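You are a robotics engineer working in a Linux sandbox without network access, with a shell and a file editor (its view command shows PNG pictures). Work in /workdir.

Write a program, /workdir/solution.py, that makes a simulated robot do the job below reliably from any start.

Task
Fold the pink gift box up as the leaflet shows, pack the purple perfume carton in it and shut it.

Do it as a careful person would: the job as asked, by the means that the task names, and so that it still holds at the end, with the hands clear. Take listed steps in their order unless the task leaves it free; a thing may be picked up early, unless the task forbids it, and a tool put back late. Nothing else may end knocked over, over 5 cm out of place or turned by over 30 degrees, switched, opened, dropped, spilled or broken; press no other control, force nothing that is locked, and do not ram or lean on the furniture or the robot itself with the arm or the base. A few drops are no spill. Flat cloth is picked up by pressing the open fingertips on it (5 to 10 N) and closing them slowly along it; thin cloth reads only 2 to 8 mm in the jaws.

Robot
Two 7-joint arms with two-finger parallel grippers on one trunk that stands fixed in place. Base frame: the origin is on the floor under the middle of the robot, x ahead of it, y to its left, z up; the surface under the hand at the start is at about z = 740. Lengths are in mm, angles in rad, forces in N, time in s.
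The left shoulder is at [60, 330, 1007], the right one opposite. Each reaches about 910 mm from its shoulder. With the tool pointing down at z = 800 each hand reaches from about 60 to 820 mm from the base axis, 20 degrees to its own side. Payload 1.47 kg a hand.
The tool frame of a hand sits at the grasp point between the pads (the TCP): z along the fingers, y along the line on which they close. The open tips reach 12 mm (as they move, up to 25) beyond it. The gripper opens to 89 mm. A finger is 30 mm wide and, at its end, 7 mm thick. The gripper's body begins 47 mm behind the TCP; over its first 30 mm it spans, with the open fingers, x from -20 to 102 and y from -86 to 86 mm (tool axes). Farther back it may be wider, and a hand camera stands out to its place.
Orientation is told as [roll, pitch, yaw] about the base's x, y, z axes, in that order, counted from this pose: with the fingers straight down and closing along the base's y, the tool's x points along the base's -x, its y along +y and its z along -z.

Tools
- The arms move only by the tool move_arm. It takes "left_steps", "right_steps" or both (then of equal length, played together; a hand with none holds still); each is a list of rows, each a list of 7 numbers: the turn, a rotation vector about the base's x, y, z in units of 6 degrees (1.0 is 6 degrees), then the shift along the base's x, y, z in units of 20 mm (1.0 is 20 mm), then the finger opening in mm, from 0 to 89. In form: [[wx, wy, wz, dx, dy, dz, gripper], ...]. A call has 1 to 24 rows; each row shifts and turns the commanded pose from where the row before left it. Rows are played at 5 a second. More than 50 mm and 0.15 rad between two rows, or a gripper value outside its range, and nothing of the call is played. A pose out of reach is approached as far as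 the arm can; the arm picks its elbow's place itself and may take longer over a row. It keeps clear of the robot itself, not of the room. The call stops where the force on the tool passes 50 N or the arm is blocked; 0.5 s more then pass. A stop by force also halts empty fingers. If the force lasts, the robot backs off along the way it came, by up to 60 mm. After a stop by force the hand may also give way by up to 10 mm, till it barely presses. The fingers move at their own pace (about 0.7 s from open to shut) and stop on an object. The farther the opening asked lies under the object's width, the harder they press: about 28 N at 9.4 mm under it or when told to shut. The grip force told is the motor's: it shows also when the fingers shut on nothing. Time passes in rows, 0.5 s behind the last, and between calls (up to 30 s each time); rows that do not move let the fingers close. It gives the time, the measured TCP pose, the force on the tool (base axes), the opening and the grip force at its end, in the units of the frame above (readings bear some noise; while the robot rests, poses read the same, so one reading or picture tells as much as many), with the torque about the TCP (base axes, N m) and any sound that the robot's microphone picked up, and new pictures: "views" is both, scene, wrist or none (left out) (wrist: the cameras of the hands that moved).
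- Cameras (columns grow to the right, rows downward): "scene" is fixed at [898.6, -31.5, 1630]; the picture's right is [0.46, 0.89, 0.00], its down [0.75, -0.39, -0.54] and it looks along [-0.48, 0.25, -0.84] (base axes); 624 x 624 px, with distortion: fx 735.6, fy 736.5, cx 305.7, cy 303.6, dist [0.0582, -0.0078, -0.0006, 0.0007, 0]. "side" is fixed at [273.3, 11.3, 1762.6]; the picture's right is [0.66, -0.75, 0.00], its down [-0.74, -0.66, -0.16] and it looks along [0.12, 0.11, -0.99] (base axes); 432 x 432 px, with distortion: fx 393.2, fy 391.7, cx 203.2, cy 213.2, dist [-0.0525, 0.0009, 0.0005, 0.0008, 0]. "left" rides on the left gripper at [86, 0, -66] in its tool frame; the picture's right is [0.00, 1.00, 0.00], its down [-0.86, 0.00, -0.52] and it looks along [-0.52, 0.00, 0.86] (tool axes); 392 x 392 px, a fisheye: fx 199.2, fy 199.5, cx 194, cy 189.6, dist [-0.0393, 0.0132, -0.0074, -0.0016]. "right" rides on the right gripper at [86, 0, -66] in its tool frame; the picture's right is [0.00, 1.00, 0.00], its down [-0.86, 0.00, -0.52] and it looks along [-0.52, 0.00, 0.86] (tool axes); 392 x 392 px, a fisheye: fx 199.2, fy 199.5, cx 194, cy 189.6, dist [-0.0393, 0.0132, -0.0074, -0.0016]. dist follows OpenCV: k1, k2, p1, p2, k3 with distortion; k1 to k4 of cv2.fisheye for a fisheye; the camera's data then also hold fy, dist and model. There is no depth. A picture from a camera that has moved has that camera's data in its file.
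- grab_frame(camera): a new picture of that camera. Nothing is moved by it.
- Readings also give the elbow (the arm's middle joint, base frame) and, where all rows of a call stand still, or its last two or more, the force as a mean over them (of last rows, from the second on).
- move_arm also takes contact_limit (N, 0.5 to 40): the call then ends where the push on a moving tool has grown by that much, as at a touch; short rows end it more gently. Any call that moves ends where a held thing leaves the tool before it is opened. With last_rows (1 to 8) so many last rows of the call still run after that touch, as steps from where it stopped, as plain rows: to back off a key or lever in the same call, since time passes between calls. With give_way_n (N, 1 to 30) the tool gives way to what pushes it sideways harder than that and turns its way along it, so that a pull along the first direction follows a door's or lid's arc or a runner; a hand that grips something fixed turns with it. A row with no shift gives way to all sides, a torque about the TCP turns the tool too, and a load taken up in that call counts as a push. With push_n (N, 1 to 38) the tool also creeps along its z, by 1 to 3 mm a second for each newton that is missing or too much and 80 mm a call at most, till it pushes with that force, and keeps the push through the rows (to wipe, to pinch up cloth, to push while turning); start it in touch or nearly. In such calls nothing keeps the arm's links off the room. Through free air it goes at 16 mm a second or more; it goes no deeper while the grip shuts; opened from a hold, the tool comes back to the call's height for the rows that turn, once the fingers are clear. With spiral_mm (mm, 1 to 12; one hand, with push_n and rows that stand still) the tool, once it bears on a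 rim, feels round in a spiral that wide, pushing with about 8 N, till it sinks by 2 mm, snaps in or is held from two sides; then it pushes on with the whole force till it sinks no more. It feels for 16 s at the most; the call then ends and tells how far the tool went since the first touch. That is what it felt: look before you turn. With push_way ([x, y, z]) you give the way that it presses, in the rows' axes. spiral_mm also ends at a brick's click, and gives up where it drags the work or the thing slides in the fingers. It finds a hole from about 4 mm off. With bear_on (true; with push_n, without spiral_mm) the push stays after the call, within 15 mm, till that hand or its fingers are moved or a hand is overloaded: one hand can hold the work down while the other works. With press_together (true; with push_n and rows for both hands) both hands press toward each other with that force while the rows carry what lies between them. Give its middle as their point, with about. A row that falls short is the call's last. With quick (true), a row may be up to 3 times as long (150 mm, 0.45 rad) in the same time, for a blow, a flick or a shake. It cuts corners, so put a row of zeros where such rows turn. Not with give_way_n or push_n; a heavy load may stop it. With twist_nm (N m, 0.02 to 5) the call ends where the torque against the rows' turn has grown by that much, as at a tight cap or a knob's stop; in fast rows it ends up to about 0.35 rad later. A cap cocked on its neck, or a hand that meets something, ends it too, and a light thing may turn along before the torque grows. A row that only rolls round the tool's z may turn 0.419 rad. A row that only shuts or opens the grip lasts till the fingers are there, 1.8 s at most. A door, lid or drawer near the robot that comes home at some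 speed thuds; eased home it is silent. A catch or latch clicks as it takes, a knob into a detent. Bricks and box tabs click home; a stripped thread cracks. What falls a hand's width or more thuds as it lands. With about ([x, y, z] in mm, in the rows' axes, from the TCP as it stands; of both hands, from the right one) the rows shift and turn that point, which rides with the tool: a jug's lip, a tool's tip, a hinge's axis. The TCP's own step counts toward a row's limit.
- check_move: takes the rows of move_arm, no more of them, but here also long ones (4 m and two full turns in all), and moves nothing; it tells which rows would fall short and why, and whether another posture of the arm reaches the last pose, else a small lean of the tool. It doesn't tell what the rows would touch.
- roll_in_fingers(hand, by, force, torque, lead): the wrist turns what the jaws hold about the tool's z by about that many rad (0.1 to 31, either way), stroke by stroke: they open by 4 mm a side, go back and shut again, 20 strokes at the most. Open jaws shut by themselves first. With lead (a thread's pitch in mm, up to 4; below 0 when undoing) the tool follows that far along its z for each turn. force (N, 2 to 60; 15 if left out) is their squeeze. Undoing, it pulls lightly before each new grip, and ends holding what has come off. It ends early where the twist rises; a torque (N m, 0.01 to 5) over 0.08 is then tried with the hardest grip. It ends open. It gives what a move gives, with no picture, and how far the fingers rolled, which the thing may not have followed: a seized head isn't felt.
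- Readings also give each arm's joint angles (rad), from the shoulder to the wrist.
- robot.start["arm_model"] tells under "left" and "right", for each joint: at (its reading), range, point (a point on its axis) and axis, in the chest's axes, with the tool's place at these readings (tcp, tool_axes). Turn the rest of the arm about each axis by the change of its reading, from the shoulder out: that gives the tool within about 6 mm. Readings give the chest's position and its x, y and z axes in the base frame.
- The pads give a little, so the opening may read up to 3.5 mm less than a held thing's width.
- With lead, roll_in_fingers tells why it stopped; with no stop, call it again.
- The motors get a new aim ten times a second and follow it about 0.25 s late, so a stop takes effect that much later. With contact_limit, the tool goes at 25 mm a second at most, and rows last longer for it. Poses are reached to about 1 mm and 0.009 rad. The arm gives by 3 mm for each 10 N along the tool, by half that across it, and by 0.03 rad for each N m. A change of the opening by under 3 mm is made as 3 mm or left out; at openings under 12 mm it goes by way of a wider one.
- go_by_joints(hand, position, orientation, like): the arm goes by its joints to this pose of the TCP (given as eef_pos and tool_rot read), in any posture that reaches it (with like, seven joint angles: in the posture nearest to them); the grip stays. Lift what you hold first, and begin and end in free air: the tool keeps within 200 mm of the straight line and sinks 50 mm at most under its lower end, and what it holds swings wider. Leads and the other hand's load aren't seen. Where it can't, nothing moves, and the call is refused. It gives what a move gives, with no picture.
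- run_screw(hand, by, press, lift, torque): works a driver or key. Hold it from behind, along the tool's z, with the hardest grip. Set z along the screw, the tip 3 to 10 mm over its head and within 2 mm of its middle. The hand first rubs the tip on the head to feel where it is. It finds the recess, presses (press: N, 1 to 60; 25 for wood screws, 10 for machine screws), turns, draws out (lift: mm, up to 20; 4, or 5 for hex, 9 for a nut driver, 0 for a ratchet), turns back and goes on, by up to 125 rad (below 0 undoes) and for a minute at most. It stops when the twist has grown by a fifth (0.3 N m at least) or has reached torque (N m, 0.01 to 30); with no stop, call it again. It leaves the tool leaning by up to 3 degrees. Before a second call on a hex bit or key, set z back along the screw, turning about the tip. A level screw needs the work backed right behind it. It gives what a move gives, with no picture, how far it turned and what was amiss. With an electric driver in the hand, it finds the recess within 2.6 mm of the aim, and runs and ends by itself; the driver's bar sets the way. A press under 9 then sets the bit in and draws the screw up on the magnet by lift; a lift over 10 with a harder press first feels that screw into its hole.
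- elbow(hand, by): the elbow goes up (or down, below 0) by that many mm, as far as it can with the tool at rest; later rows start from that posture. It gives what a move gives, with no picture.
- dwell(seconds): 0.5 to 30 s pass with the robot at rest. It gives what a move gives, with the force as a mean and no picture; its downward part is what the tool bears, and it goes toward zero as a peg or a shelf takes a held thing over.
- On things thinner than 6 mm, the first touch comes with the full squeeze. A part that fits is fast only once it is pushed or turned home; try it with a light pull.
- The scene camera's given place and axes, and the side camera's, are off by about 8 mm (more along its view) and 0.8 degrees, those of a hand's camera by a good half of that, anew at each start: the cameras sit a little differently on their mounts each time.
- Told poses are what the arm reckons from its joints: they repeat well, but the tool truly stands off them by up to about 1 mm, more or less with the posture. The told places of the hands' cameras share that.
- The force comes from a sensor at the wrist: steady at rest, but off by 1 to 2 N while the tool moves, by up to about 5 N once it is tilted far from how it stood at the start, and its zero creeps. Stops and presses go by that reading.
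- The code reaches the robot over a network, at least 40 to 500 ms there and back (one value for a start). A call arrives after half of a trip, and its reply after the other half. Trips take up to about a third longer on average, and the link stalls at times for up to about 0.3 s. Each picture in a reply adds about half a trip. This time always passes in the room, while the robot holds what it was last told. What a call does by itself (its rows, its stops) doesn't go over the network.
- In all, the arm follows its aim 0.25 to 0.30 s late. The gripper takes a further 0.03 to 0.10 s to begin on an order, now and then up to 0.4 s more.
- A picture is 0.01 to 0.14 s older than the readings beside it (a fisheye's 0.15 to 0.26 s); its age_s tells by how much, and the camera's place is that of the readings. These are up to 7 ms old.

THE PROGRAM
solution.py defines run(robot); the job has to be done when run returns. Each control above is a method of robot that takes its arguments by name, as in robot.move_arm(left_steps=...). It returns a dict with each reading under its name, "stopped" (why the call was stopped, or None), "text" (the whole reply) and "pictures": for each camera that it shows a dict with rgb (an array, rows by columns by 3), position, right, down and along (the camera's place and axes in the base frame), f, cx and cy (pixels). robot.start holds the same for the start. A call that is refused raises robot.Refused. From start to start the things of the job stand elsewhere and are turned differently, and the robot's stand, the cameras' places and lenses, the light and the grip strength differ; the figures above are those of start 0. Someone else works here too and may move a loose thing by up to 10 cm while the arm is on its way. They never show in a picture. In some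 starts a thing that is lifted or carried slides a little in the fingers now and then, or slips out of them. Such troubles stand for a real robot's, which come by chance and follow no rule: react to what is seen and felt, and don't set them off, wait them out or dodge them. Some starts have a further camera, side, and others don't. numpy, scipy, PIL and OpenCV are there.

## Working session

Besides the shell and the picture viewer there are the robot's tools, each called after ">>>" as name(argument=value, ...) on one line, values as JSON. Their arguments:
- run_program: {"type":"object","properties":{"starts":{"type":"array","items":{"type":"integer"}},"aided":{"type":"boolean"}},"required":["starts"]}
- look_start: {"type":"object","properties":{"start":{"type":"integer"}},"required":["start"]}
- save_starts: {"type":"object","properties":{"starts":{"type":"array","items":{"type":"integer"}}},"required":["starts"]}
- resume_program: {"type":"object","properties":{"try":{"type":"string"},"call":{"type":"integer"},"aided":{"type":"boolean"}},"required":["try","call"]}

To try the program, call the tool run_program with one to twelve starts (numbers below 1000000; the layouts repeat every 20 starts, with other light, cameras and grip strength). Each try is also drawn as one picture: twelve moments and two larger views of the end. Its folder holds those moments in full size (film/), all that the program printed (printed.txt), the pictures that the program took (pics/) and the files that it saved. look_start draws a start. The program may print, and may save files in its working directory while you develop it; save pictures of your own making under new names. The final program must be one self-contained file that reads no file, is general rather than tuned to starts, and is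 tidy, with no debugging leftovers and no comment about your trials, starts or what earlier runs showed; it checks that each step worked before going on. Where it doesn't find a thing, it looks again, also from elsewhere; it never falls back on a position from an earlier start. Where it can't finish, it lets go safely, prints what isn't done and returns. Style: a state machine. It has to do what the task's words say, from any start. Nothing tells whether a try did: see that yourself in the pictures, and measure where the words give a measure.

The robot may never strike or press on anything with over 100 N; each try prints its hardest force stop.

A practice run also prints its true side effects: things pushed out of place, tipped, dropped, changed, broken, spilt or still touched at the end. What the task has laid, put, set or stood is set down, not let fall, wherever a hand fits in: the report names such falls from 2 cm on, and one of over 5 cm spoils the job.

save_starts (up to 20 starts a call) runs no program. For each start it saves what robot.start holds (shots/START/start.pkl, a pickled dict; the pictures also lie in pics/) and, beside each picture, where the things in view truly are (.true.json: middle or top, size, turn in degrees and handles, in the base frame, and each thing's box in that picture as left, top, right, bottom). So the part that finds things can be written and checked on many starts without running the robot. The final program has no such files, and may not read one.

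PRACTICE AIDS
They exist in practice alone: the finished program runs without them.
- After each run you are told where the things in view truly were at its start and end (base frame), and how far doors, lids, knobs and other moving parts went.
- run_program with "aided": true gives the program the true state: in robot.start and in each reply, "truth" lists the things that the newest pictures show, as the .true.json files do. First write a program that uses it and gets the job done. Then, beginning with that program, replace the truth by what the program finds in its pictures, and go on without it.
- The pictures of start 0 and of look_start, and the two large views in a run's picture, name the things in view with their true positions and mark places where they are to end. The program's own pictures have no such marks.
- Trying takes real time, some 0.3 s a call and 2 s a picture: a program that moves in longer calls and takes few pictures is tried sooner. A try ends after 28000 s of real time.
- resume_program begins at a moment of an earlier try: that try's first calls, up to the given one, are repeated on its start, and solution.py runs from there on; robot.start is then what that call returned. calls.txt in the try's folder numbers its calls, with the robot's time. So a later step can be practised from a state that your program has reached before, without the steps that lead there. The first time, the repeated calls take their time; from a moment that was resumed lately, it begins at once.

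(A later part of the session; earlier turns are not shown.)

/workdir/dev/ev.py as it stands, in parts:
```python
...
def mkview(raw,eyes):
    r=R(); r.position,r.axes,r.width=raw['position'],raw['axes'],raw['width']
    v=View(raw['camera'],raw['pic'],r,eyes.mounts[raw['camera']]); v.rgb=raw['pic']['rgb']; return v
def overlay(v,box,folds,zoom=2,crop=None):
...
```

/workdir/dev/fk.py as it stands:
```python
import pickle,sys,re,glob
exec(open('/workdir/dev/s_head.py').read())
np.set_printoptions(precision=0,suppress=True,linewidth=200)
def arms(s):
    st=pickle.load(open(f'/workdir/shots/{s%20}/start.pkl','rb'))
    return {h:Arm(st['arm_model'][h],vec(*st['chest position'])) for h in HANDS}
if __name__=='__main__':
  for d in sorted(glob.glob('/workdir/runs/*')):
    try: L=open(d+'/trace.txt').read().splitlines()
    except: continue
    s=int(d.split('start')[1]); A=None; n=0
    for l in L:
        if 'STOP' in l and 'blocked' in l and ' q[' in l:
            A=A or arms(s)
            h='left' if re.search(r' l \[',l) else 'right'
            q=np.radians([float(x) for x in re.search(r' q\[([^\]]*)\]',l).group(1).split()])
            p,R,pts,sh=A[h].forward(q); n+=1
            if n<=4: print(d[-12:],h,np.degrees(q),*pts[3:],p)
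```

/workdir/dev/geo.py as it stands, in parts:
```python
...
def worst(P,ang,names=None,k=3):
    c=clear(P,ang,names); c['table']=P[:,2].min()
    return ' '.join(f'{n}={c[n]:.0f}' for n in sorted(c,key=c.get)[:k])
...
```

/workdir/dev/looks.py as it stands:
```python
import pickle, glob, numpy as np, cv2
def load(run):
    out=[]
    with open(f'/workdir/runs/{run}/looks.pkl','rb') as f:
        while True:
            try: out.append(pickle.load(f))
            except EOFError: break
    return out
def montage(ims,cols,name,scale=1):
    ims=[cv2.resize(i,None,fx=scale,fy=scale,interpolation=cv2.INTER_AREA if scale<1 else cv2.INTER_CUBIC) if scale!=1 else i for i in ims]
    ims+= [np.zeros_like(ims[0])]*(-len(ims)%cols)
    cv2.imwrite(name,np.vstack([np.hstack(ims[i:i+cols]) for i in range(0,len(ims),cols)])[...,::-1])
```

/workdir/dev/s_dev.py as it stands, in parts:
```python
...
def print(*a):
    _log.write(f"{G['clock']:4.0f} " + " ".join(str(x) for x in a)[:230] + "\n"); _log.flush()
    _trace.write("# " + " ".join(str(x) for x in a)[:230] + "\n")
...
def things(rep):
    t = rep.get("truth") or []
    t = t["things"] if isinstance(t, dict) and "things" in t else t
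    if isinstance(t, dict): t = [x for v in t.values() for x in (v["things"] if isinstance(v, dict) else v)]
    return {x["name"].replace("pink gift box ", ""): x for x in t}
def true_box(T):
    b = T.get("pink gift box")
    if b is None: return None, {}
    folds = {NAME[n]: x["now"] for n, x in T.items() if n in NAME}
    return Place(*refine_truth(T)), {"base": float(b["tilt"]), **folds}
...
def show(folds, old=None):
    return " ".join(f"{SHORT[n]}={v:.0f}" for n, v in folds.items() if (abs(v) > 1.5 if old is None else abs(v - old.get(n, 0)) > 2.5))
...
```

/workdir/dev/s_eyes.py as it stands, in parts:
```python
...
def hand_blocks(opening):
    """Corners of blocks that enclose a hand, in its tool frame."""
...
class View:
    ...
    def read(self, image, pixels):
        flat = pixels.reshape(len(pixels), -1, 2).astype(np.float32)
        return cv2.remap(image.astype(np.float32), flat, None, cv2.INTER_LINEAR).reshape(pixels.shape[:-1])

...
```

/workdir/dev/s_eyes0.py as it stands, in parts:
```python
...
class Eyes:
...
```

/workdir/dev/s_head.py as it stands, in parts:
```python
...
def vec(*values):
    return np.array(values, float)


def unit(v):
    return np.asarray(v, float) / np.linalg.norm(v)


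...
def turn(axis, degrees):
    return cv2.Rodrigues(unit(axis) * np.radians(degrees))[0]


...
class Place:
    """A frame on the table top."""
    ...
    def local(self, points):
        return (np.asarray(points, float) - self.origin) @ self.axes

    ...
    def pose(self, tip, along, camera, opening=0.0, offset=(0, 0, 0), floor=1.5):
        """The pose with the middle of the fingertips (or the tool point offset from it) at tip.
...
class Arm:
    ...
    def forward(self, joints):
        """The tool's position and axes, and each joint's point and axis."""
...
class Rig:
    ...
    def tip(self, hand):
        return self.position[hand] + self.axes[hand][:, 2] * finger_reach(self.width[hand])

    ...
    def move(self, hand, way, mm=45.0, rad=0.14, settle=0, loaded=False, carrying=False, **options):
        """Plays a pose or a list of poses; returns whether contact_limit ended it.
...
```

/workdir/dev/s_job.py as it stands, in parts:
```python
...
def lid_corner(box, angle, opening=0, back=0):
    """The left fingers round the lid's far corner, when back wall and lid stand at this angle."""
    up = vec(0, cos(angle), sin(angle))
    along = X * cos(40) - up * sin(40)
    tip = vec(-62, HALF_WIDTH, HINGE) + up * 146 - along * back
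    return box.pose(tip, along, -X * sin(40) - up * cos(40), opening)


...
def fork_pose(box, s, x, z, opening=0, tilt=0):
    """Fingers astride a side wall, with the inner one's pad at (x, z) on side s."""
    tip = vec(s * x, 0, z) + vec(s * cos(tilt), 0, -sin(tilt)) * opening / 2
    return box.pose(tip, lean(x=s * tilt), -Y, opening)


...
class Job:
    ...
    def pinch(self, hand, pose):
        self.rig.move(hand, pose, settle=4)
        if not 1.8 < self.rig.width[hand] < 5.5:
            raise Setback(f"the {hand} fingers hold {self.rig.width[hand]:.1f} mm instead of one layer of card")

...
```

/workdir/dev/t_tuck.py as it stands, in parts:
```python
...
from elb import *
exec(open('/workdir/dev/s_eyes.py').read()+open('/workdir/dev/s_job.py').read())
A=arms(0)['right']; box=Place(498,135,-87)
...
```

```bash
cd /workdir; cat > dev/leaf0.py <<'E'
import sys,json; sys.path.insert(0,'/workdir/dev')
from looks import *
import os
D={}
for d in sorted(glob.glob('/workdir/runs/06[58]*')):
    if not os.path.exists(d+'/looks.pkl'): continue
    s=int(d.split('start')[1]); last=None
    for l in load(os.path.basename(d)):
        for v in l['views']:
            t=v['truth'].get('gift box leaflet')
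            if t:
                k=(*t['centre'][:2],t['yaw'])
                if last is None and s not in D: D[s]=k; size=t.get('size')
                if last and k!=last: print(d[-11:],'moved',last,k,l['state'],l['call'])
                last=k
print(sorted(D.items()),size); json.dump(D,open('/workdir/dev/leaflets.json','w'))
E
python3 dev/leaf0.py
for d in runs/06[58]_start*; do awk -v d=${d:5} '/heard/{if(f)o=o" "$3 $4} /fold_side\/roll_in|press_down\/push/{ if($3=="fold_side/roll_in"){f=1;n++}; if(!f)next; if($3!="fold_side/roll_in")n++; s=$0; sub(/ q\[.*/,"",s); gsub(/[][F]/," ",s); split(s,a," "); if(n==4)o=o" wipe z"a[7]" F"a[10]; if(n==14)o=o" pinch "a[11]" F"a[10]; if(n==16)o=o" lift F"a[10]; if(n>=19)o=o" z"a[7]; if(n==21){print d,a[4],o; o="";n=0;f=0}}' $d/trace.txt; done | sed 's/click,click/CC/g;s/click/C/g'
```

```text
068_start15 moved (746.0, 162.0, -75.0) (763.0, 171.0, -79.0) fold the back wall 202
/068_start6 moved (756.0, 103.0, -107.0) (775.0, 118.0, -105.0) fold the right wing 517
[(0, (773.0, 278.0, -71.0)), (1, (738.0, 8.0, -108.0)), (2, (857.0, 274.0, -107.0)), (6, (756.0, 103.0, -107.0)), (8, (794.0, 332.0, -84.0)), (15, (746.0, 162.0, -75.0)), (16, (748.0, -28.0, -95.0)), (17, (886.0, 151.0, -82.0)), (19, (865.0, 166.0, -95.0))] [420.0, 193.0, 265.0]
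065_start1 l  wipe z45.8 F5.1 pinch w9.2 F8.5 lift F0.4 z56.8 CC z55.7 z55.2
065_start1 r  wipe z46.8 F4.3 pinch w9.2 F5.2 lift F1. z56.5 CC z55.7 z55.3
065_start11 l  wipe z44.3 F4.8 pinch w15.3 F1. lift F1. z62.3 z56.2 CC z55.3
065_start11 r  wipe z45.9 F4.3 pinch w15.0 F0.5 CC lift F0.6 z62.6 z56.7 z55.6
065_start13 l  wipe z44.8 F5. pinch w9.2 F1.8 lift F-0.1 z56.5 CC z55.5 z55.1
065_start13 r  wipe z45.1 F3.5 pinch w9.2 F5.4 lift F-0.4 z56. CC z55. z54.9
065_start2 l  wipe z46.4 F4.5 pinch w9.1 F3.5 lift F-0.1 z56.1 CC z55. z54.7
065_start2 r  wipe z45.3 F2.9 pinch w9.1 F4.8 lift F-0.3 z56.5 CC z55.1 z55.
065_start3 l  wipe z45.3 F4.8 pinch w14.8 F0.5 lift F0.4 z62.3 z56.5 CC z55.6
065_start3 r  wipe z44.8 F3.6 pinch w14.8 F0. CC lift F-0.1 z62.7 z56.2 z55.2
065_start4 l  wipe z45.4 F3.3 pinch w14.8 F-0.1 lift F-0.1 z61.8 z56.3 CC z55.
065_start4 r  wipe z47.2 F3.6 pinch w9.2 F4.5 lift F-0.3 z55.9 CC z54.6 z54.5
065_start5 l  wipe z44.5 F3.4 pinch w9.2 F1.6 lift F-0.4 z56.1 CC z55. z54.6
065_start5 r  wipe z45.9 F3.6 pinch w9.2 F5.5 lift F0.2 z56.8 CC z55.6 z55.4
065_start9 l  wipe z45.4 F6.3 pinch w14.7 F0.2 lift F0. z61.7 z56.5 CC z55.1
065_start9 r  wipe z45.2 F3.2 pinch w9.2 F-0.1 lift F0.3 z55.7 CC z54.6 z54.3
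068_start0 l  wipe z45.7 F4.1 pinch w9.3 F4.6 lift F-0.1 z56.4 CC z55. z54.8
068_start0 r  wipe z45.2 F3.2 pinch w9.3 F7.1 lift F0.1 z56.4 CC z55.1 z54.9
068_start12 l  wipe z45.9 F4.4 pinch w15.2 F-0.7 lift F-0.5 z62.4 z56.1 CC z54.8
068_start12 r  wipe z45.7 F3.3 pinch w9.2 F5.1 lift F-0.3 z56.2 CC z55.4 z55.
068_start15 l  wipe z44.9 F4.9 pinch w9.3 F5. lift F0. z56.3 CC z55.2 z54.9
068_start15 r  wipe z45.2 F3.7 pinch w9.3 F4.9 lift F-0.1 z57.7 CC z56.7 z56.5
068_start16 l  wipe z46. F5.8 pinch w9.2 F2.5 lift F-1.3 z28.4 z5.3 z4.9
068_start17 l  wipe z45.2 F3. pinch w15.0 F-1.2 lift F-1.2 z61.3 z56.1 CC z55.
068_start17 r  wipe z46.5 F3.9 pinch w9.2 F4.7 lift F0. z55.7 CC z54.9 z54.6
068_start19 l  wipe z44.8 F4.1 pinch w9.2 F6.6 lift F0.2 z56.3 CC z54.9 z54.7
068_start19 r  wipe z45.3 F3.9 pinch w9.2 F-0.4 lift F0. z56.4 CC z55.2 z55.
068_start2 l  wipe z45.5 F4.2 pinch w9.1 F6.3 lift F0. z56.3 CC z55.4 z55.
068_start2 r  wipe z45.4 F2.8 pinch w9.1 F3.3 lift F-0.4 z56.3 CC z55.4 z55.2
068_start6 l  wipe z44.9 F5.4 pinch w16.1 F0. lift F0.2 z61.8 z56.1 CC z55.1
068_start6 r  wipe z45. F2.9 pinch w9.1 F4.1 lift F-0.8 z56.3 CC z55. z54.8
068_start8 l  wipe z44.9 F4.2 pinch w9.2 F3.2 lift F0.1 z56.3 CC z55.2 z55.
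068_start8 r  wipe z46.3 F4.1 pinch w9.2 F4. lift F0. z56.4 CC z55.1 z54.8
```

```bash
cd /workdir; sed -n '376,384p' runs/068_start16/calls.txt; grep "look1" runs/068_start16/log.txt | tail -3 | cut -c1-120; grep "look2" runs/068_start16/log.txt | grep -v NONE | tail -1 | cut -c1-160; cat > dev/x_lift.py <<'E'

def RESUME(job):
    rig = job.rig; hand = "left"; s = -1
    a = rig.axes[hand][:, 0]; yaw = np.degrees(np.arctan2(a[1], a[0])) + 90
    t = rig.tip(hand) - turn(Z, yaw) @ vec(-89.7, 0.2, 0); job.box = box = Place(t[0], t[1], yaw)
    def fork(*p): return fork_pose(box, s, *p)
    def say(n):
        G["pics"] = []; T = {}
        for c in ("right", "scene", "left"):
            r = rig.robot.grab_frame(camera=c); T.update(things(r)); cv2.imwrite(f"x_{n}_{c}.png", r["pictures"][c]["rgb"][..., ::-1])
        b, f = true_box(T); print(n, rig.width[hand], rig.force[hand] @ box.axes, box.local(b.origin), T["pink gift box"]["centre"][2], b.yaw, show(f))
    say("pinched")
    rig.move(hand, fork(74.75, 10, 30), settle=3); say("open")
    for z in (20, 40, 75):
        rig.move(hand, fork(74.75, z, 30), settle=1); say(f"up{z}")
E
dev/build s_eyes.py "$(cat dev/x_lift.py)"
```

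```text
376 597.9 s move_arm
377 599.8 s move_arm
378 601.4 s move_arm
379 603.0 s move_arm
380 604.6 s move_arm
381 606.3 s move_arm
382 607.3 s move_arm
383 608.5 s move_arm
384 609.6 s move_arm
 511    look1 c327 (501,137,-86) d[-0.  0.] 129/153 err[ 0.5 -0.7]-0.2 front=86 LC=14  
 538    look1 c344 (501,137,-86) d[-0.  0.] 126/155 err[ 0.4 -0.8]-0.2 LC=25  
 566    look1 c361 (501,137,-86) d[-0. -0.] 82/112 err[ 0.5 -0.9]-0.2 LA=30 LC=29  
 463    look2 c296 (501,137,-86) d[ 1. -1.] 352/401 err[0.8 0.1]0.7 Lfe=85 Lbe=85  
```

>>> resume_program(try="068_start16", call=380, aided=true)

```text
start 16: the program ran to its end; ended at 612 s after 19 calls; force stops 0; side effects: gift box left side is still touched; gift box left inner is still touched; picture: runs/069_start16/film.png
truly, at the start (base frame, mm): pink gift box middle [376.0, 27.0, 741.0], turned -46.0 degrees; purple perfume carton middle [387.0, -323.0, 758.0], turned 102.0 degrees; pink gift box inside top [379.0, 30.0, 743.0], turned -46.0 degrees; pink gift box lid middle [492.0, 138.0, 741.0], turned to -0.0 degrees (shut 90.0, open 0.0); pink gift box left lid wing middle [422.0, 211.0, 741.0], turned to 0.0 degrees (shut 90.0, open 0.0); pink gift box back wall middle [435.0, 83.0, 741.0], turned to -0.0 degrees (shut 90.0, open 0.0); pink gift box left back ear middle [355.0, 164.0, 741.0], turned to 0.0 degrees (shut 90.0, open 0.0); pink gift box tuck flap middle [546.0, 190.0, 741.0], turned to -0.0 degrees (shut 90.0, open 0.0); pink gift box left outer wall middle [293.0, 114.0, 741.0], turned to -0.0 degrees (shut 90.0, open 0.0); pink gift box right lid wing middle [562.0, 65.0, 741.0], turned to 0.0 degrees (shut 90.0, open 0.0); pink gift box left wall top middle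 [273.0, 136.0, 741.0], turned to 0.0 degrees (shut 90.0, open 0.0); pink gift box right back ear middle [512.0, 0.0, 741.0], turned to 0.0 degrees (shut 90.0, open 0.0); pink gift box left inner wall middle [252.0, 157.0, 741.0], turned to 0.0 degrees (shut 90.0, open 0.0); pink gift box right inner wall middle [500.0, -102.0, 741.0], turned to 0.0 degrees (shut 90.0, open 0.0); pink gift box right outer wall middle [459.0, -59.0, 741.0], turned to -0.0 degrees (shut 90.0, open 0.0); pink gift box front wall middle [318.0, -28.0, 741.0], turned to 0.0 degrees (shut 90.0, open 0.0)
truly, at the end (base frame, mm): pink gift box middle [500.0, 147.0, 802.0], turned -86.0 degrees; purple perfume carton middle [387.0, -323.0, 758.0], turned 102.0 degrees; pink gift box inside top [504.0, 147.0, 804.0], turned -86.0 degrees; pink gift box left inner wall middle [496.0, 223.0, 839.0], turned to 91.6 degrees (shut 90.0, open 0.0); pink gift box left outer wall middle [495.0, 240.0, 834.0], turned to 87.9 degrees (shut 90.0, open 0.0); pink gift box left wall top middle [495.0, 236.0, 862.0], turned to 63.2 degrees (shut 90.0, open 0.0); pink gift box left front ear middle [463.0, 234.0, 834.0], turned to 89.2 degrees (shut 90.0, open 0.0); pink gift box left back ear middle [529.0, 238.0, 835.0], turned to 89.1 degrees (shut 90.0, open 0.0); pink gift box front wall middle [445.0, 142.0, 829.0], turned to 85.6 degrees (shut 90.0, open 0.0); pink gift box back wall middle [558.0, 149.0, 828.0], turned to 82.6 degrees (shut 90.0, open 0.0); pink gift box left lid wing middle [564.0, 247.0, 912.0], turned to -1.2 degrees (shut 90.0, open 0.0); pink gift box lid middle [570.0, 146.0, 906.0], turned to -0.9 degrees (shut 90.0, open 0.0); pink gift box right front ear middle [474.0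, 52.0, 825.0], turned to 85.1 degrees (shut 90.0, open 0.0); pink gift box right back ear middle [540.0, 56.0, 825.0], turned to 84.0 degrees (shut 90.0, open 0.0); pink gift box tuck flap middle [582.0, 143.0, 980.0], turned to 0.1 degrees (shut 90.0, open 0.0); pink gift box right lid wing middle [576.0, 45.0, 902.0], turned to 0.1 degrees (shut 90.0, open 0.0)
truly, parts that move: pink gift box lid turns from 90 (shut) to 0 (open) degrees: -0 at the start, -8.2 to 12.1 on the way, -0.9 at the end; pink gift box left lid wing turns from 90 (shut) to 0 (open) degrees: 0 at the start, -4.6 to 0.3 on the way, -1.2 at the end; pink gift box back wall turns from 90 (shut) to 0 (open) degrees: -0 at the start, -0 to 158.7 on the way, 82.6 at the end; pink gift box left back ear turns from 90 (shut) to 0 (open) degrees: 0 at the start, -45.7 to 162 on the way, 89.1 at the end; pink gift box tuck flap turns from 90 (shut) to 0 (open) degrees: -0 at the start, -1.6 to 1.2 on the way, 0.1 at the end; pink gift box left outer wall turns from 90 (shut) to 0 (open) degrees: -0 at the start, -0 to 90.2 on the way, 87.9 at the end; pink gift box right lid wing turns from 90 (shut) to 0 (open) degrees: 0 at the start, 0 to 0.1 on the way, 0.1 at the end; pink gift box left wall top turns from 90 (shut) to 0 (open) degrees: 0 at the start, -0.1 to 78.3 on the way, 63.2 at the end
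```

```bash
cd /workdir; dev/lg 1
```

```text
/workdir/runs/069_start16/
   0 pinched 9.2 [0.9 0.4 2.5] [-0.2  1.1  0. ] 741.0 -86.0 LC=110 LA=90 LB=70 Lfe=90 Lbe=90 front=86 back=83 Rfe=85 Rbe=84
 606 open 30.0 [ 0.   0.2 -0.5] [-9.2  0.7  0. ] 742.0 -86.0 LC=91 LA=88 LB=65 Lfe=89 Lbe=89 front=86 back=83 Rfe=85 Rbe=84
 608 up20 30.4 [-0.2  0.4 -0.5] [-10.3  -0.2   0. ] 749.0 -86.0 base=2 LC=92 LA=88 LB=64 Lfe=89 Lbe=89 front=86 back=83 Rfe=85 Rbe=84
 610 up40 30.4 [-0.4 -0.3 -0.6] [-11.3  -0.2   0. ] 768.0 -86.0 base=3 LC=92 LA=88 LB=63 Lfe=89 Lbe=89 front=86 back=83 Rfe=85 Rbe=84
 611 up75 30.4 [-0.1  0.2 -0.8] [-10.3  -0.2   0. ] 802.0 -86.0 base=3 LC=92 LA=88 LB=63 Lfe=89 Lbe=89 front=86 back=83 Rfe=85 Rbe=84
```

```bash
cd /workdir; python3 - <<'E'
p='/workdir/dev/x_lift.py'; s=open(p).read()
a=s.index('    say("pinched")')
s=s[:a].replace('; cv2.imwrite(f"x_{n}_{c}.png", r["pictures"][c]["rgb"][..., ::-1])','').replace("print(n, rig.width[hand],","print(n, rig.width[hand], box.local(rig.tip(hand)),")+'''    for z in (8, 6, 4, 2):
        rig.move(hand, box.pose((-89.75, 0, z), -Z, -Y, 0, floor=-5), settle=2, loaded=True); say(f"down{z}")
    rig.move(hand, box.pose((-89.75, 0, 5), -Z, -Y, 15, floor=-5), settle=3, loaded=True); say("open15")
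    rig.move(hand, fork(74.75, 10, 30), settle=3); say("open")
    rig.move(hand, fork(74.75, 30, 30), settle=1); say("up30")
    rig.move(hand, fork(89.75, 22, 0), settle=4, loaded=True); say("pinch22")
    for z in (18, 14, 10):
        rig.move(hand, fork(89.75, z, 0), mm=2, settle=2, loaded=True); say(f"down{z}")
    rig.move(hand, fork(74.75, 12, 30), settle=3); say("open")
'''
open(p,'w').write(s)
E
dev/build s_eyes.py "$(cat dev/x_lift.py)"
```

```text
(no output)
```

>>> resume_program(try="068_start16", call=380, aided=true)

```text
start 16: the program ran to its end; ended at 626 s after 48 calls; force stops 0; side effects: none; picture: runs/070_start16/film.png
truly, at the start (base frame, mm): pink gift box middle [376.0, 27.0, 741.0], turned -46.0 degrees; purple perfume carton middle [387.0, -323.0, 758.0], turned 102.0 degrees; pink gift box inside top [379.0, 30.0, 743.0], turned -46.0 degrees; pink gift box lid middle [492.0, 138.0, 741.0], turned to -0.0 degrees (shut 90.0, open 0.0); pink gift box left lid wing middle [422.0, 211.0, 741.0], turned to 0.0 degrees (shut 90.0, open 0.0); pink gift box back wall middle [435.0, 83.0, 741.0], turned to -0.0 degrees (shut 90.0, open 0.0); pink gift box left back ear middle [355.0, 164.0, 741.0], turned to 0.0 degrees (shut 90.0, open 0.0); pink gift box tuck flap middle [546.0, 190.0, 741.0], turned to -0.0 degrees (shut 90.0, open 0.0); pink gift box left outer wall middle [293.0, 114.0, 741.0], turned to -0.0 degrees (shut 90.0, open 0.0); pink gift box right lid wing middle [562.0, 65.0, 741.0], turned to 0.0 degrees (shut 90.0, open 0.0); pink gift box left wall top middle [273.0, 136.0, 741.0], turned to 0.0 degrees (shut 90.0, open 0.0); pink gift box right back ear middle [512.0, 0.0, 741.0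], turned to 0.0 degrees (shut 90.0, open 0.0); pink gift box left inner wall middle [252.0, 157.0, 741.0], turned to 0.0 degrees (shut 90.0, open 0.0); pink gift box right inner wall middle [500.0, -102.0, 741.0], turned to 0.0 degrees (shut 90.0, open 0.0); pink gift box right outer wall middle [459.0, -59.0, 741.0], turned to -0.0 degrees (shut 90.0, open 0.0); pink gift box front wall middle [318.0, -28.0, 741.0], turned to 0.0 degrees (shut 90.0, open 0.0)
truly, at the end (base frame, mm): pink gift box middle [502.0, 137.0, 741.0], turned -86.0 degrees; purple perfume carton middle [387.0, -323.0, 758.0], turned 102.0 degrees; pink gift box inside top [506.0, 137.0, 743.0], turned -86.0 degrees; pink gift box left inner wall middle [497.0, 223.0, 770.0], turned to 98.1 degrees (shut 90.0, open 0.0); pink gift box left outer wall middle [496.0, 230.0, 768.0], turned to 89.5 degrees (shut 90.0, open 0.0); pink gift box left wall top middle [497.0, 227.0, 795.0], turned to 81.0 degrees (shut 90.0, open 0.0); pink gift box left front ear middle [465.0, 225.0, 768.0], turned to 89.4 degrees (shut 90.0, open 0.0); pink gift box left lid wing middle [556.0, 241.0, 848.0], turned to -1.2 degrees (shut 90.0, open 0.0); pink gift box front wall middle [447.0, 133.0, 768.0], turned to 87.7 degrees (shut 90.0, open 0.0); pink gift box back wall middle [557.0, 140.0, 768.0], turned to 87.6 degrees (shut 90.0, open 0.0); pink gift box lid middle [562.0, 140.0, 847.0], turned to -1.0 degrees (shut 90.0, open 0.0); pink gift box tuck flap middle [566.0, 141.0, 922.0], turned to 0.1 degrees (shut 90.0, open 0.0); pink gift box right front ear middle [477.0, 43.0, 768.0], turned to 85.1 degrees (shut 90.0, open 0.0); pink gift box right back ear middle [540.0, 47.0, 768.0], turned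 to 84.0 degrees (shut 90.0, open 0.0); pink gift box right lid wing middle [568.0, 39.0, 848.0], turned to 0.1 degrees (shut 90.0, open 0.0); pink gift box right outer wall middle [510.0, 17.0, 742.0], turned to 0.1 degrees (shut 90.0, open 0.0)
truly, parts that move: pink gift box lid turns from 90 (shut) to 0 (open) degrees: -0 at the start, -1 to -0 on the way, -1 at the end; pink gift box left lid wing turns from 90 (shut) to 0 (open) degrees: 0 at the start, -1.2 to 0 on the way, -1.2 at the end; pink gift box back wall turns from 90 (shut) to 0 (open) degrees: -0 at the start, -0 to 87.6 on the way, 87.6 at the end; pink gift box left back ear turns from 90 (shut) to 0 (open) degrees: 0 at the start, 0 to 0 on the way, 0 at the end; pink gift box tuck flap turns from 90 (shut) to 0 (open) degrees: -0 at the start, -0 to 0.1 on the way, 0.1 at the end; pink gift box left outer wall turns from 90 (shut) to 0 (open) degrees: -0 at the start, -0 to 90.1 on the way, 89.5 at the end; pink gift box right lid wing turns from 90 (shut) to 0 (open) degrees: 0 at the start, 0 to 0.1 on the way, 0.1 at the end; pink gift box left wall top turns from 90 (shut) to 0 (open) degrees: 0 at the start, 0 to 82.2 on the way, 81 at the end
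```

```bash
cd /workdir; dev/lg 1
```

```text
/workdir/runs/070_start16/
 606 down8 9.2 [-89.7   0.1   9.5] [ 0.5 -2.8  8. ] [-0.2  1.1  0. ] 741.0 -86.0 LC=110 LA=90 LB=70 Lfe=90 front=86 back=83 Rfe=85 Rbe=84
 608 down6 9.2 [-89.7   0.2   9.5] [ 0.5 -4.8 13.2] [-0.2  1.1  0. ] 741.0 -86.0 LC=110 LA=90 LB=70 Lfe=90 front=86 back=83 Rfe=85 Rbe=84
 609 down4 9.2 [-89.7   0.3   9.2] [ 0.3 -5.8 15.5] [-0.2  1.1  0. ] 741.0 -86.0 LC=108 LA=90 LB=72 Lfe=90 front=86 back=83 Rfe=85 Rbe=84
 611 down2 9.2 [-90.1   0.8   8. ] [ 1.6 -6.6 19.2] [-0.2  1.1  0. ] 742.0 -86.0 LC=107 LA=90 LB=73 Lfe=90 front=86 back=83 Rfe=85 Rbe=84
 613 open15 15.2 [-90.    0.2   4.8] [-0.1  0.3 -0.3] [-0.2  1.1  0. ] 741.0 -86.0 LC=106 LA=90 LB=72 Lfe=90 front=86 back=83 Rfe=85 Rbe=84
 614 open 30.4 [-90.1   0.4   8.9] [-0.2  0.1 -0.5] [-0.2  1.1  0. ] 741.0 -86.0 LC=106 LA=90 LB=72 Lfe=90 front=86 back=83 Rfe=85 Rbe=84
 616 up30 30.4 [-90.3  -0.   30.6] [ 0.2  0.5 -0.5] [-0.2  1.1  0. ] 741.0 -86.0 LB=72 LC=106 LA=90 Lfe=90 front=86 back=83 Rfe=85 Rbe=84
 618 pinch22 9.2 [-90.1   0.2  27.3] [-2.  -3.8 12.5] [-0.2  1.1  0. ] 741.0 -86.0 LB=73 LC=107 LA=90 Lfe=90 front=86 back=83 Rfe=85 Rbe=84
 620 down18 9.2 [-89.9   0.4  27.2] [-2.4 -8.8 24.5] [-0.2  1.1  0. ] 741.0 -86.0 LB=73 LC=107 LA=90 Lfe=90 front=86 back=83 Rfe=85 Rbe=84
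 622 down14 9.6 [-90.    0.5  27. ] [ -1.7 -12.2  32.7] [-0.2  1.1  0. ] 742.0 -86.0 LB=74 LC=106 LA=90 Lfe=90 front=86 back=83 Rfe=85 Rbe=84
 624    heard: click, click
 624 down10 9.6 [-89.8   1.   25.3] [ -1.5 -14.4  38.6] [-0.2  1.1  0. ] 742.0 -86.0 LB=82 LC=98 LA=90 Lfe=90 front=88 back=87 Rfe=85 Rbe=84
 626 open 29.6 [-89.3   0.3  12. ] [-0.2 -0.1 -0.2] [-0.2  1.1  0. ] 741.0 -86.0 LC=98 LA=90 LB=81 Lfe=89 front=88 back=88 Rfe=85 Rbe=84
```

```bash
cd /workdir
cat > dev/leaf.py <<'E'
import sys,json; sys.path.insert(0,'/workdir/dev')
from fk import *
exec(open('/workdir/dev/s_eyes.py').read())
LF={int(k):v for k,v in json.load(open('/workdir/dev/leaflets.json')).items()}
def gap(P,lf):
    """distance of points from the leaflet's wedge"""
    L=Place(*lf).local(P); n=unit((0,-265,185))
    d=np.stack([(L-vec(0,-96.5,0))@n,np.abs(L[:,0])-210,L[:,2]-265],1)
    return np.where(d.max(1)<0,d.max(1),np.linalg.norm(np.maximum(d,0),axis=1))
def cloud(p,R,w):
    B=hand_blocks(max(w,0)).copy(); B[7][:,2]=np.maximum(B[7][:,2],-230)
    P=np.concatenate([(B[:,:,None]*t+B[:,None]*(1-t)).reshape(-1,3) for t in (0,0.5)])
    return P@R.T+p, np.tile(np.repeat(np.arange(9),64),2)
if __name__=='__main__':
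  for d in sorted(glob.glob('/workdir/runs/'+sys.argv[1])):
    s=int(d.split('start')[1]); A=arms(s); lf=LF[int(sys.argv[3]) if len(sys.argv)>3 else s]; print(d[-11:],lf); worst={}
    for l in open(d+'/trace.txt'):
        if l.startswith('# =='): state=l[5:].split(' c')[0]
        if l[0]=='c':
            h='left' if ' l [' in l else 'right'
            q=np.radians([float(x) for x in re.search(r' q\[([^\]]*)\]',l).group(1).split()]); w=float(re.search(r' w([-\d.]+) q',l).group(1))
            p,R,pts,sh=A[h].forward(q); P,k=cloud(p,R,w); g=gap(P,lf); g2=gap(pts[4:],lf)-50
            v=min((g.min(),k[g.argmin()]),(g2.min(),99)); key=(state,h[0],l.split()[2])
            if v[0]<worst.get(key,(float(sys.argv[2]),))[0]: worst[key]=(round(v[0]),int(v[1]),l.split()[0])
    for k,v in worst.items(): print('  ',*k,*v)
E
for s in 15 6 16; do python3 dev/leaf.py 068_start$s 22; done; python3 dev/leaf.py 065_start1 22;  python3 dev/leaf.py 068_start0 22; python3 dev/leaf.py 068_start8 22
```

```text
068_start15 [746.0, 162.0, -75.0]
   raise the lid l <module>/raise_lid -2 6 c146
   move to the work place l move_blank/swing_lid 16 6 c173
   move to the work place l move_blank/release_lid 14 5 c174
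   fold the back wall l travel/glide -5 5 c194
   fold the back wall l <module>/free_hands -6 5 c184
   fold the back wall l free_hands/withdraw -3 5 c185
   fold the back wall l withdraw/arrive -3 5 c186
   fold the back wall l fold_back_wall/pinch_lid 1 5 c195
   fold the back wall l pinch_lid/arrive 1 5 c196
   fold the back wall l pinch_lid/pinch 7 6 c198
   fold the front wall l fold_front_wall/swing_lid 12 6 c232
   fold the left ears l <module>/fold_ears -10 6 c306
/068_start6 [756.0, 103.0, -107.0]
   fold the right ears r travel/by_joints 11 6 c301
   fold the right ears r <module>/fold_ears -17 6 c302
   shut the lid r travel/by_joints -11 8 c635
   shut the lid r <module>/shut_lid -6 8 c644
068_start16 [748.0, -28.0, -95.0]
   fold the right ears r <module>/fold_ears 3 6 c251
/065_start1 [738.0, 8.0, -108.0]
   fold the right ears r travel/glide -6 6 c241
   fold the right ears r <module>/fold_ears -5 6 c242
   fold the right wing r <module>/fold_wing 13 8 c437
   shut the lid r travel/glide 4 8 c528
   shut the lid r <module>/shut_lid 3 8 c537
/068_start0 [773.0, 278.0, -71.0]
/068_start8 [794.0, 332.0, -84.0]
```

```bash
cd /workdir; grep -B8 -A8 "came down" runs/068_start12/trace.txt | sed 's/ q\[[^]]*\] | o[^S]*//' | cut -c1-170; for s in 0 8; do grep -B9 "look1.*NONE" runs/068_start$s/trace.txt | cut -c1-160; done; cat > /tmp/v.py <<'E'
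import sys; sys.path.insert(0,'/workdir/dev')
from ev import *
ims=[]
for s in (0,6,8):
    L=load(f'068_start{s}'); l=[l for l in L if l['kind']=='box' and not l['result']][0]
    e=Eyes(None,None); e.mounts=l['mounts']; v=mkview(l['views'][0],e); ims.append(overlay(v,Place(*l['box']),l['folds'],1))
montage(ims,3,'/workdir/dev/m.png')
E
python3 /tmp/v.py
```

```text
c600 938.5 travel/by_joints r [188.6 -47.9 225.2] F[-0.4 -0.1  0.6] w0.0
c601 939.5 travel/glide r [327.5 -25.6 190.2] F[-0.8 -0.2  0.5] w77.6
#    carton (491,-261,38) [0.99] (491.0, -262.0, 758.0, 38.0, 0)
c606 942.9 travel/by_joints r [327.2 -25.5 190.2] F[-0.8 -0.1  0.3] w77.6
c607 943.9 travel/glide r [398.7  -6.6 129.9] F[-0.6 -0.3  0.6] w77.6
#    carton (492,-260,38) [1.0] (491.0, -262.0, 758.0, 38.0, 0)
c612 947.8 pack_carton/pick_carton r [398.3  -5.6  47.5] F[-0.7 -0.3  0.5] w77.6
c613 949.3 pack_carton/pick_carton r [399.   -5.   35.8] F[-0.2 -0.7  2.3] w78.0STOP stopped in row 3 (right hand): the force on the tool changed by as much as was asked;
# pack the carton: the fingers came down on the carton
c614 951.0 <module>/free_hands r [398.4  -5.5  39.9] F[-0.7 -0.1  0.3] w88.8
c615 952.4 free_hands/withdraw r [398.8  -6.2 140.9] F[-0.5 -0.1  0. ] w88.8
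c616 953.2 <module>/free_hands r [398.8  -5.7 170.5] F[-0.8 -0.5  0.3] w88.8
c617 955.3 travel/glide r [189.5 -46.  224.4] F[-0.7 -0.1  0.6] w0.0
c618 959.7 travel/by_joints r [189.4 -47.4 224.7] F[-0.5  0.3  0.6] w0.0
#    look2 c623 (488,138,-89) d[0. 0.] 369/389 err[ 0.2 -0.1]-0.6   
#    carton (506,-180,39) [0.23, 0.67] (507.0, -182.0, 758.0, 39.0, 0)
c629 968.0 travel/by_joints r [189.7 -47.6 224.8] F[-0.6  0.2  0.6] w0.0
c109 178.2 travel/glide r [413.4 -72.9 189.3] F[ 0.2  0.  -0.1] w78.0 q[ 20  -6  -1 127   0  59 -71] | o [-158.2  117.2  224.8] F[-0.4  0.4  0. ]
#    carton (378,-266,45) [0.88] (378.0, -266.0, 758.0, -135.0, 0)
# == turn the blank c113 real 257
# == crease the back wall c113 real 258
c114 187.1 travel/by_joints l [-158.7  118.   224.8] F[-0.9  0.4  0.3] w0.0 q[-16 -11  -4 125  14  72 -85] | o [412.9 -72.7 189.7] F[ 0.4 -0.1 -0.2]
c115 188.7 travel/glide l [-16.9 117.7 115.6] F[-0.6  0.7  0.1] w0.0 q[ -8  11   3 119  25  66 -85] | o [413.  -72.8 189.6] F[0.2 0.  0.3]
c116 190.1 crease_back/hold l [ 9.9 90.1 65.4] F[-0.6  0.3  0.4] w0.0 q[-10  14   9 126  27  56 -85] | o [413.  -72.9 189.9] F[ 0.2 -0.2  0. ]
c117 193.5 crease_back/hold l [26.  76.4 12. ] F[-1.1  0.6  0.2] w0.0 q[ -8  20  11 128  30  47 -87] | o [413.1 -73.  189.9] F[0.1 0.2 0. ]
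c118 196.1 press_down/push l [24.8 75.5  7.2] F[ 0.4 -2.8 34.4] w0.0 q[ -8  20  11 129  30  46 -88] | o [413.2 -73.5 190.1] F[ 0.5 -0.3  0.1]
#    look1 c122 NONE (411,223,-75) d[ 6. 19.] 4/4 err[ 5.9 19.5]-5.2   
c108 138.8 travel/glide r [377.5 -18.5 190.5] F[ 0.5 -0.1  0.5] w78.0 q[ 21  -6  -2 127   0  59 -71] | o [-187.2   33.5  225.4] F[-0.6  0.2  0.1]
#    carton (490,-238,6) [0.98] (491.0, -239.0, 758.0, 6.0, 0)
# == turn the blank c112 real 205
# == crease the back wall c112 real 207
c113 146.2 travel/by_joints l [-187.2   33.1  225.7] F[-0.4  0.1  0.1] w0.0 q[-15 -13  -1 127  15  71 -86] | o [377.5 -18.5 190.3] F[ 0.4 -0.2  0.4]
c114 148.3 travel/glide l [-17.7 119.8 116.5] F[-0.4  0.3  0. ] w0.0 q[ -5  25   8 100  20  73 -85] | o [377.3 -18.5 190.2] F[-0.1  0.   0.1]
c115 149.5 crease_back/hold l [10.9 90.1 65.8] F[-0.5  0.4  0. ] w0.0 q[ -3  25   9 109  22  63 -85] | o [377.5 -18.5 190.2] F[-0.  -0.1  0.3]
c116 153.4 crease_back/hold l [25.5 75.  10. ] F[-0.5  0.2  0. ] w0.0 q[ -1  30  10 112  23  54 -86] | o [377.5 -18.5 190.2] F[-0.  -0.1  0.2]
c117 155.7 press_down/push l [25.4 75.2  6.9] F[-0.7 -2.8 34.3] w0.0 q[ -1  30  10 113  23  53 -86] | o [377.7 -19.  190.3] F[-0.1 -0.1  0.2]
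#    look1 c121 NONE (437,188,-82) d[ 0. -0.] 29/29 err[ 0.2 -0.2]-0.4   
```

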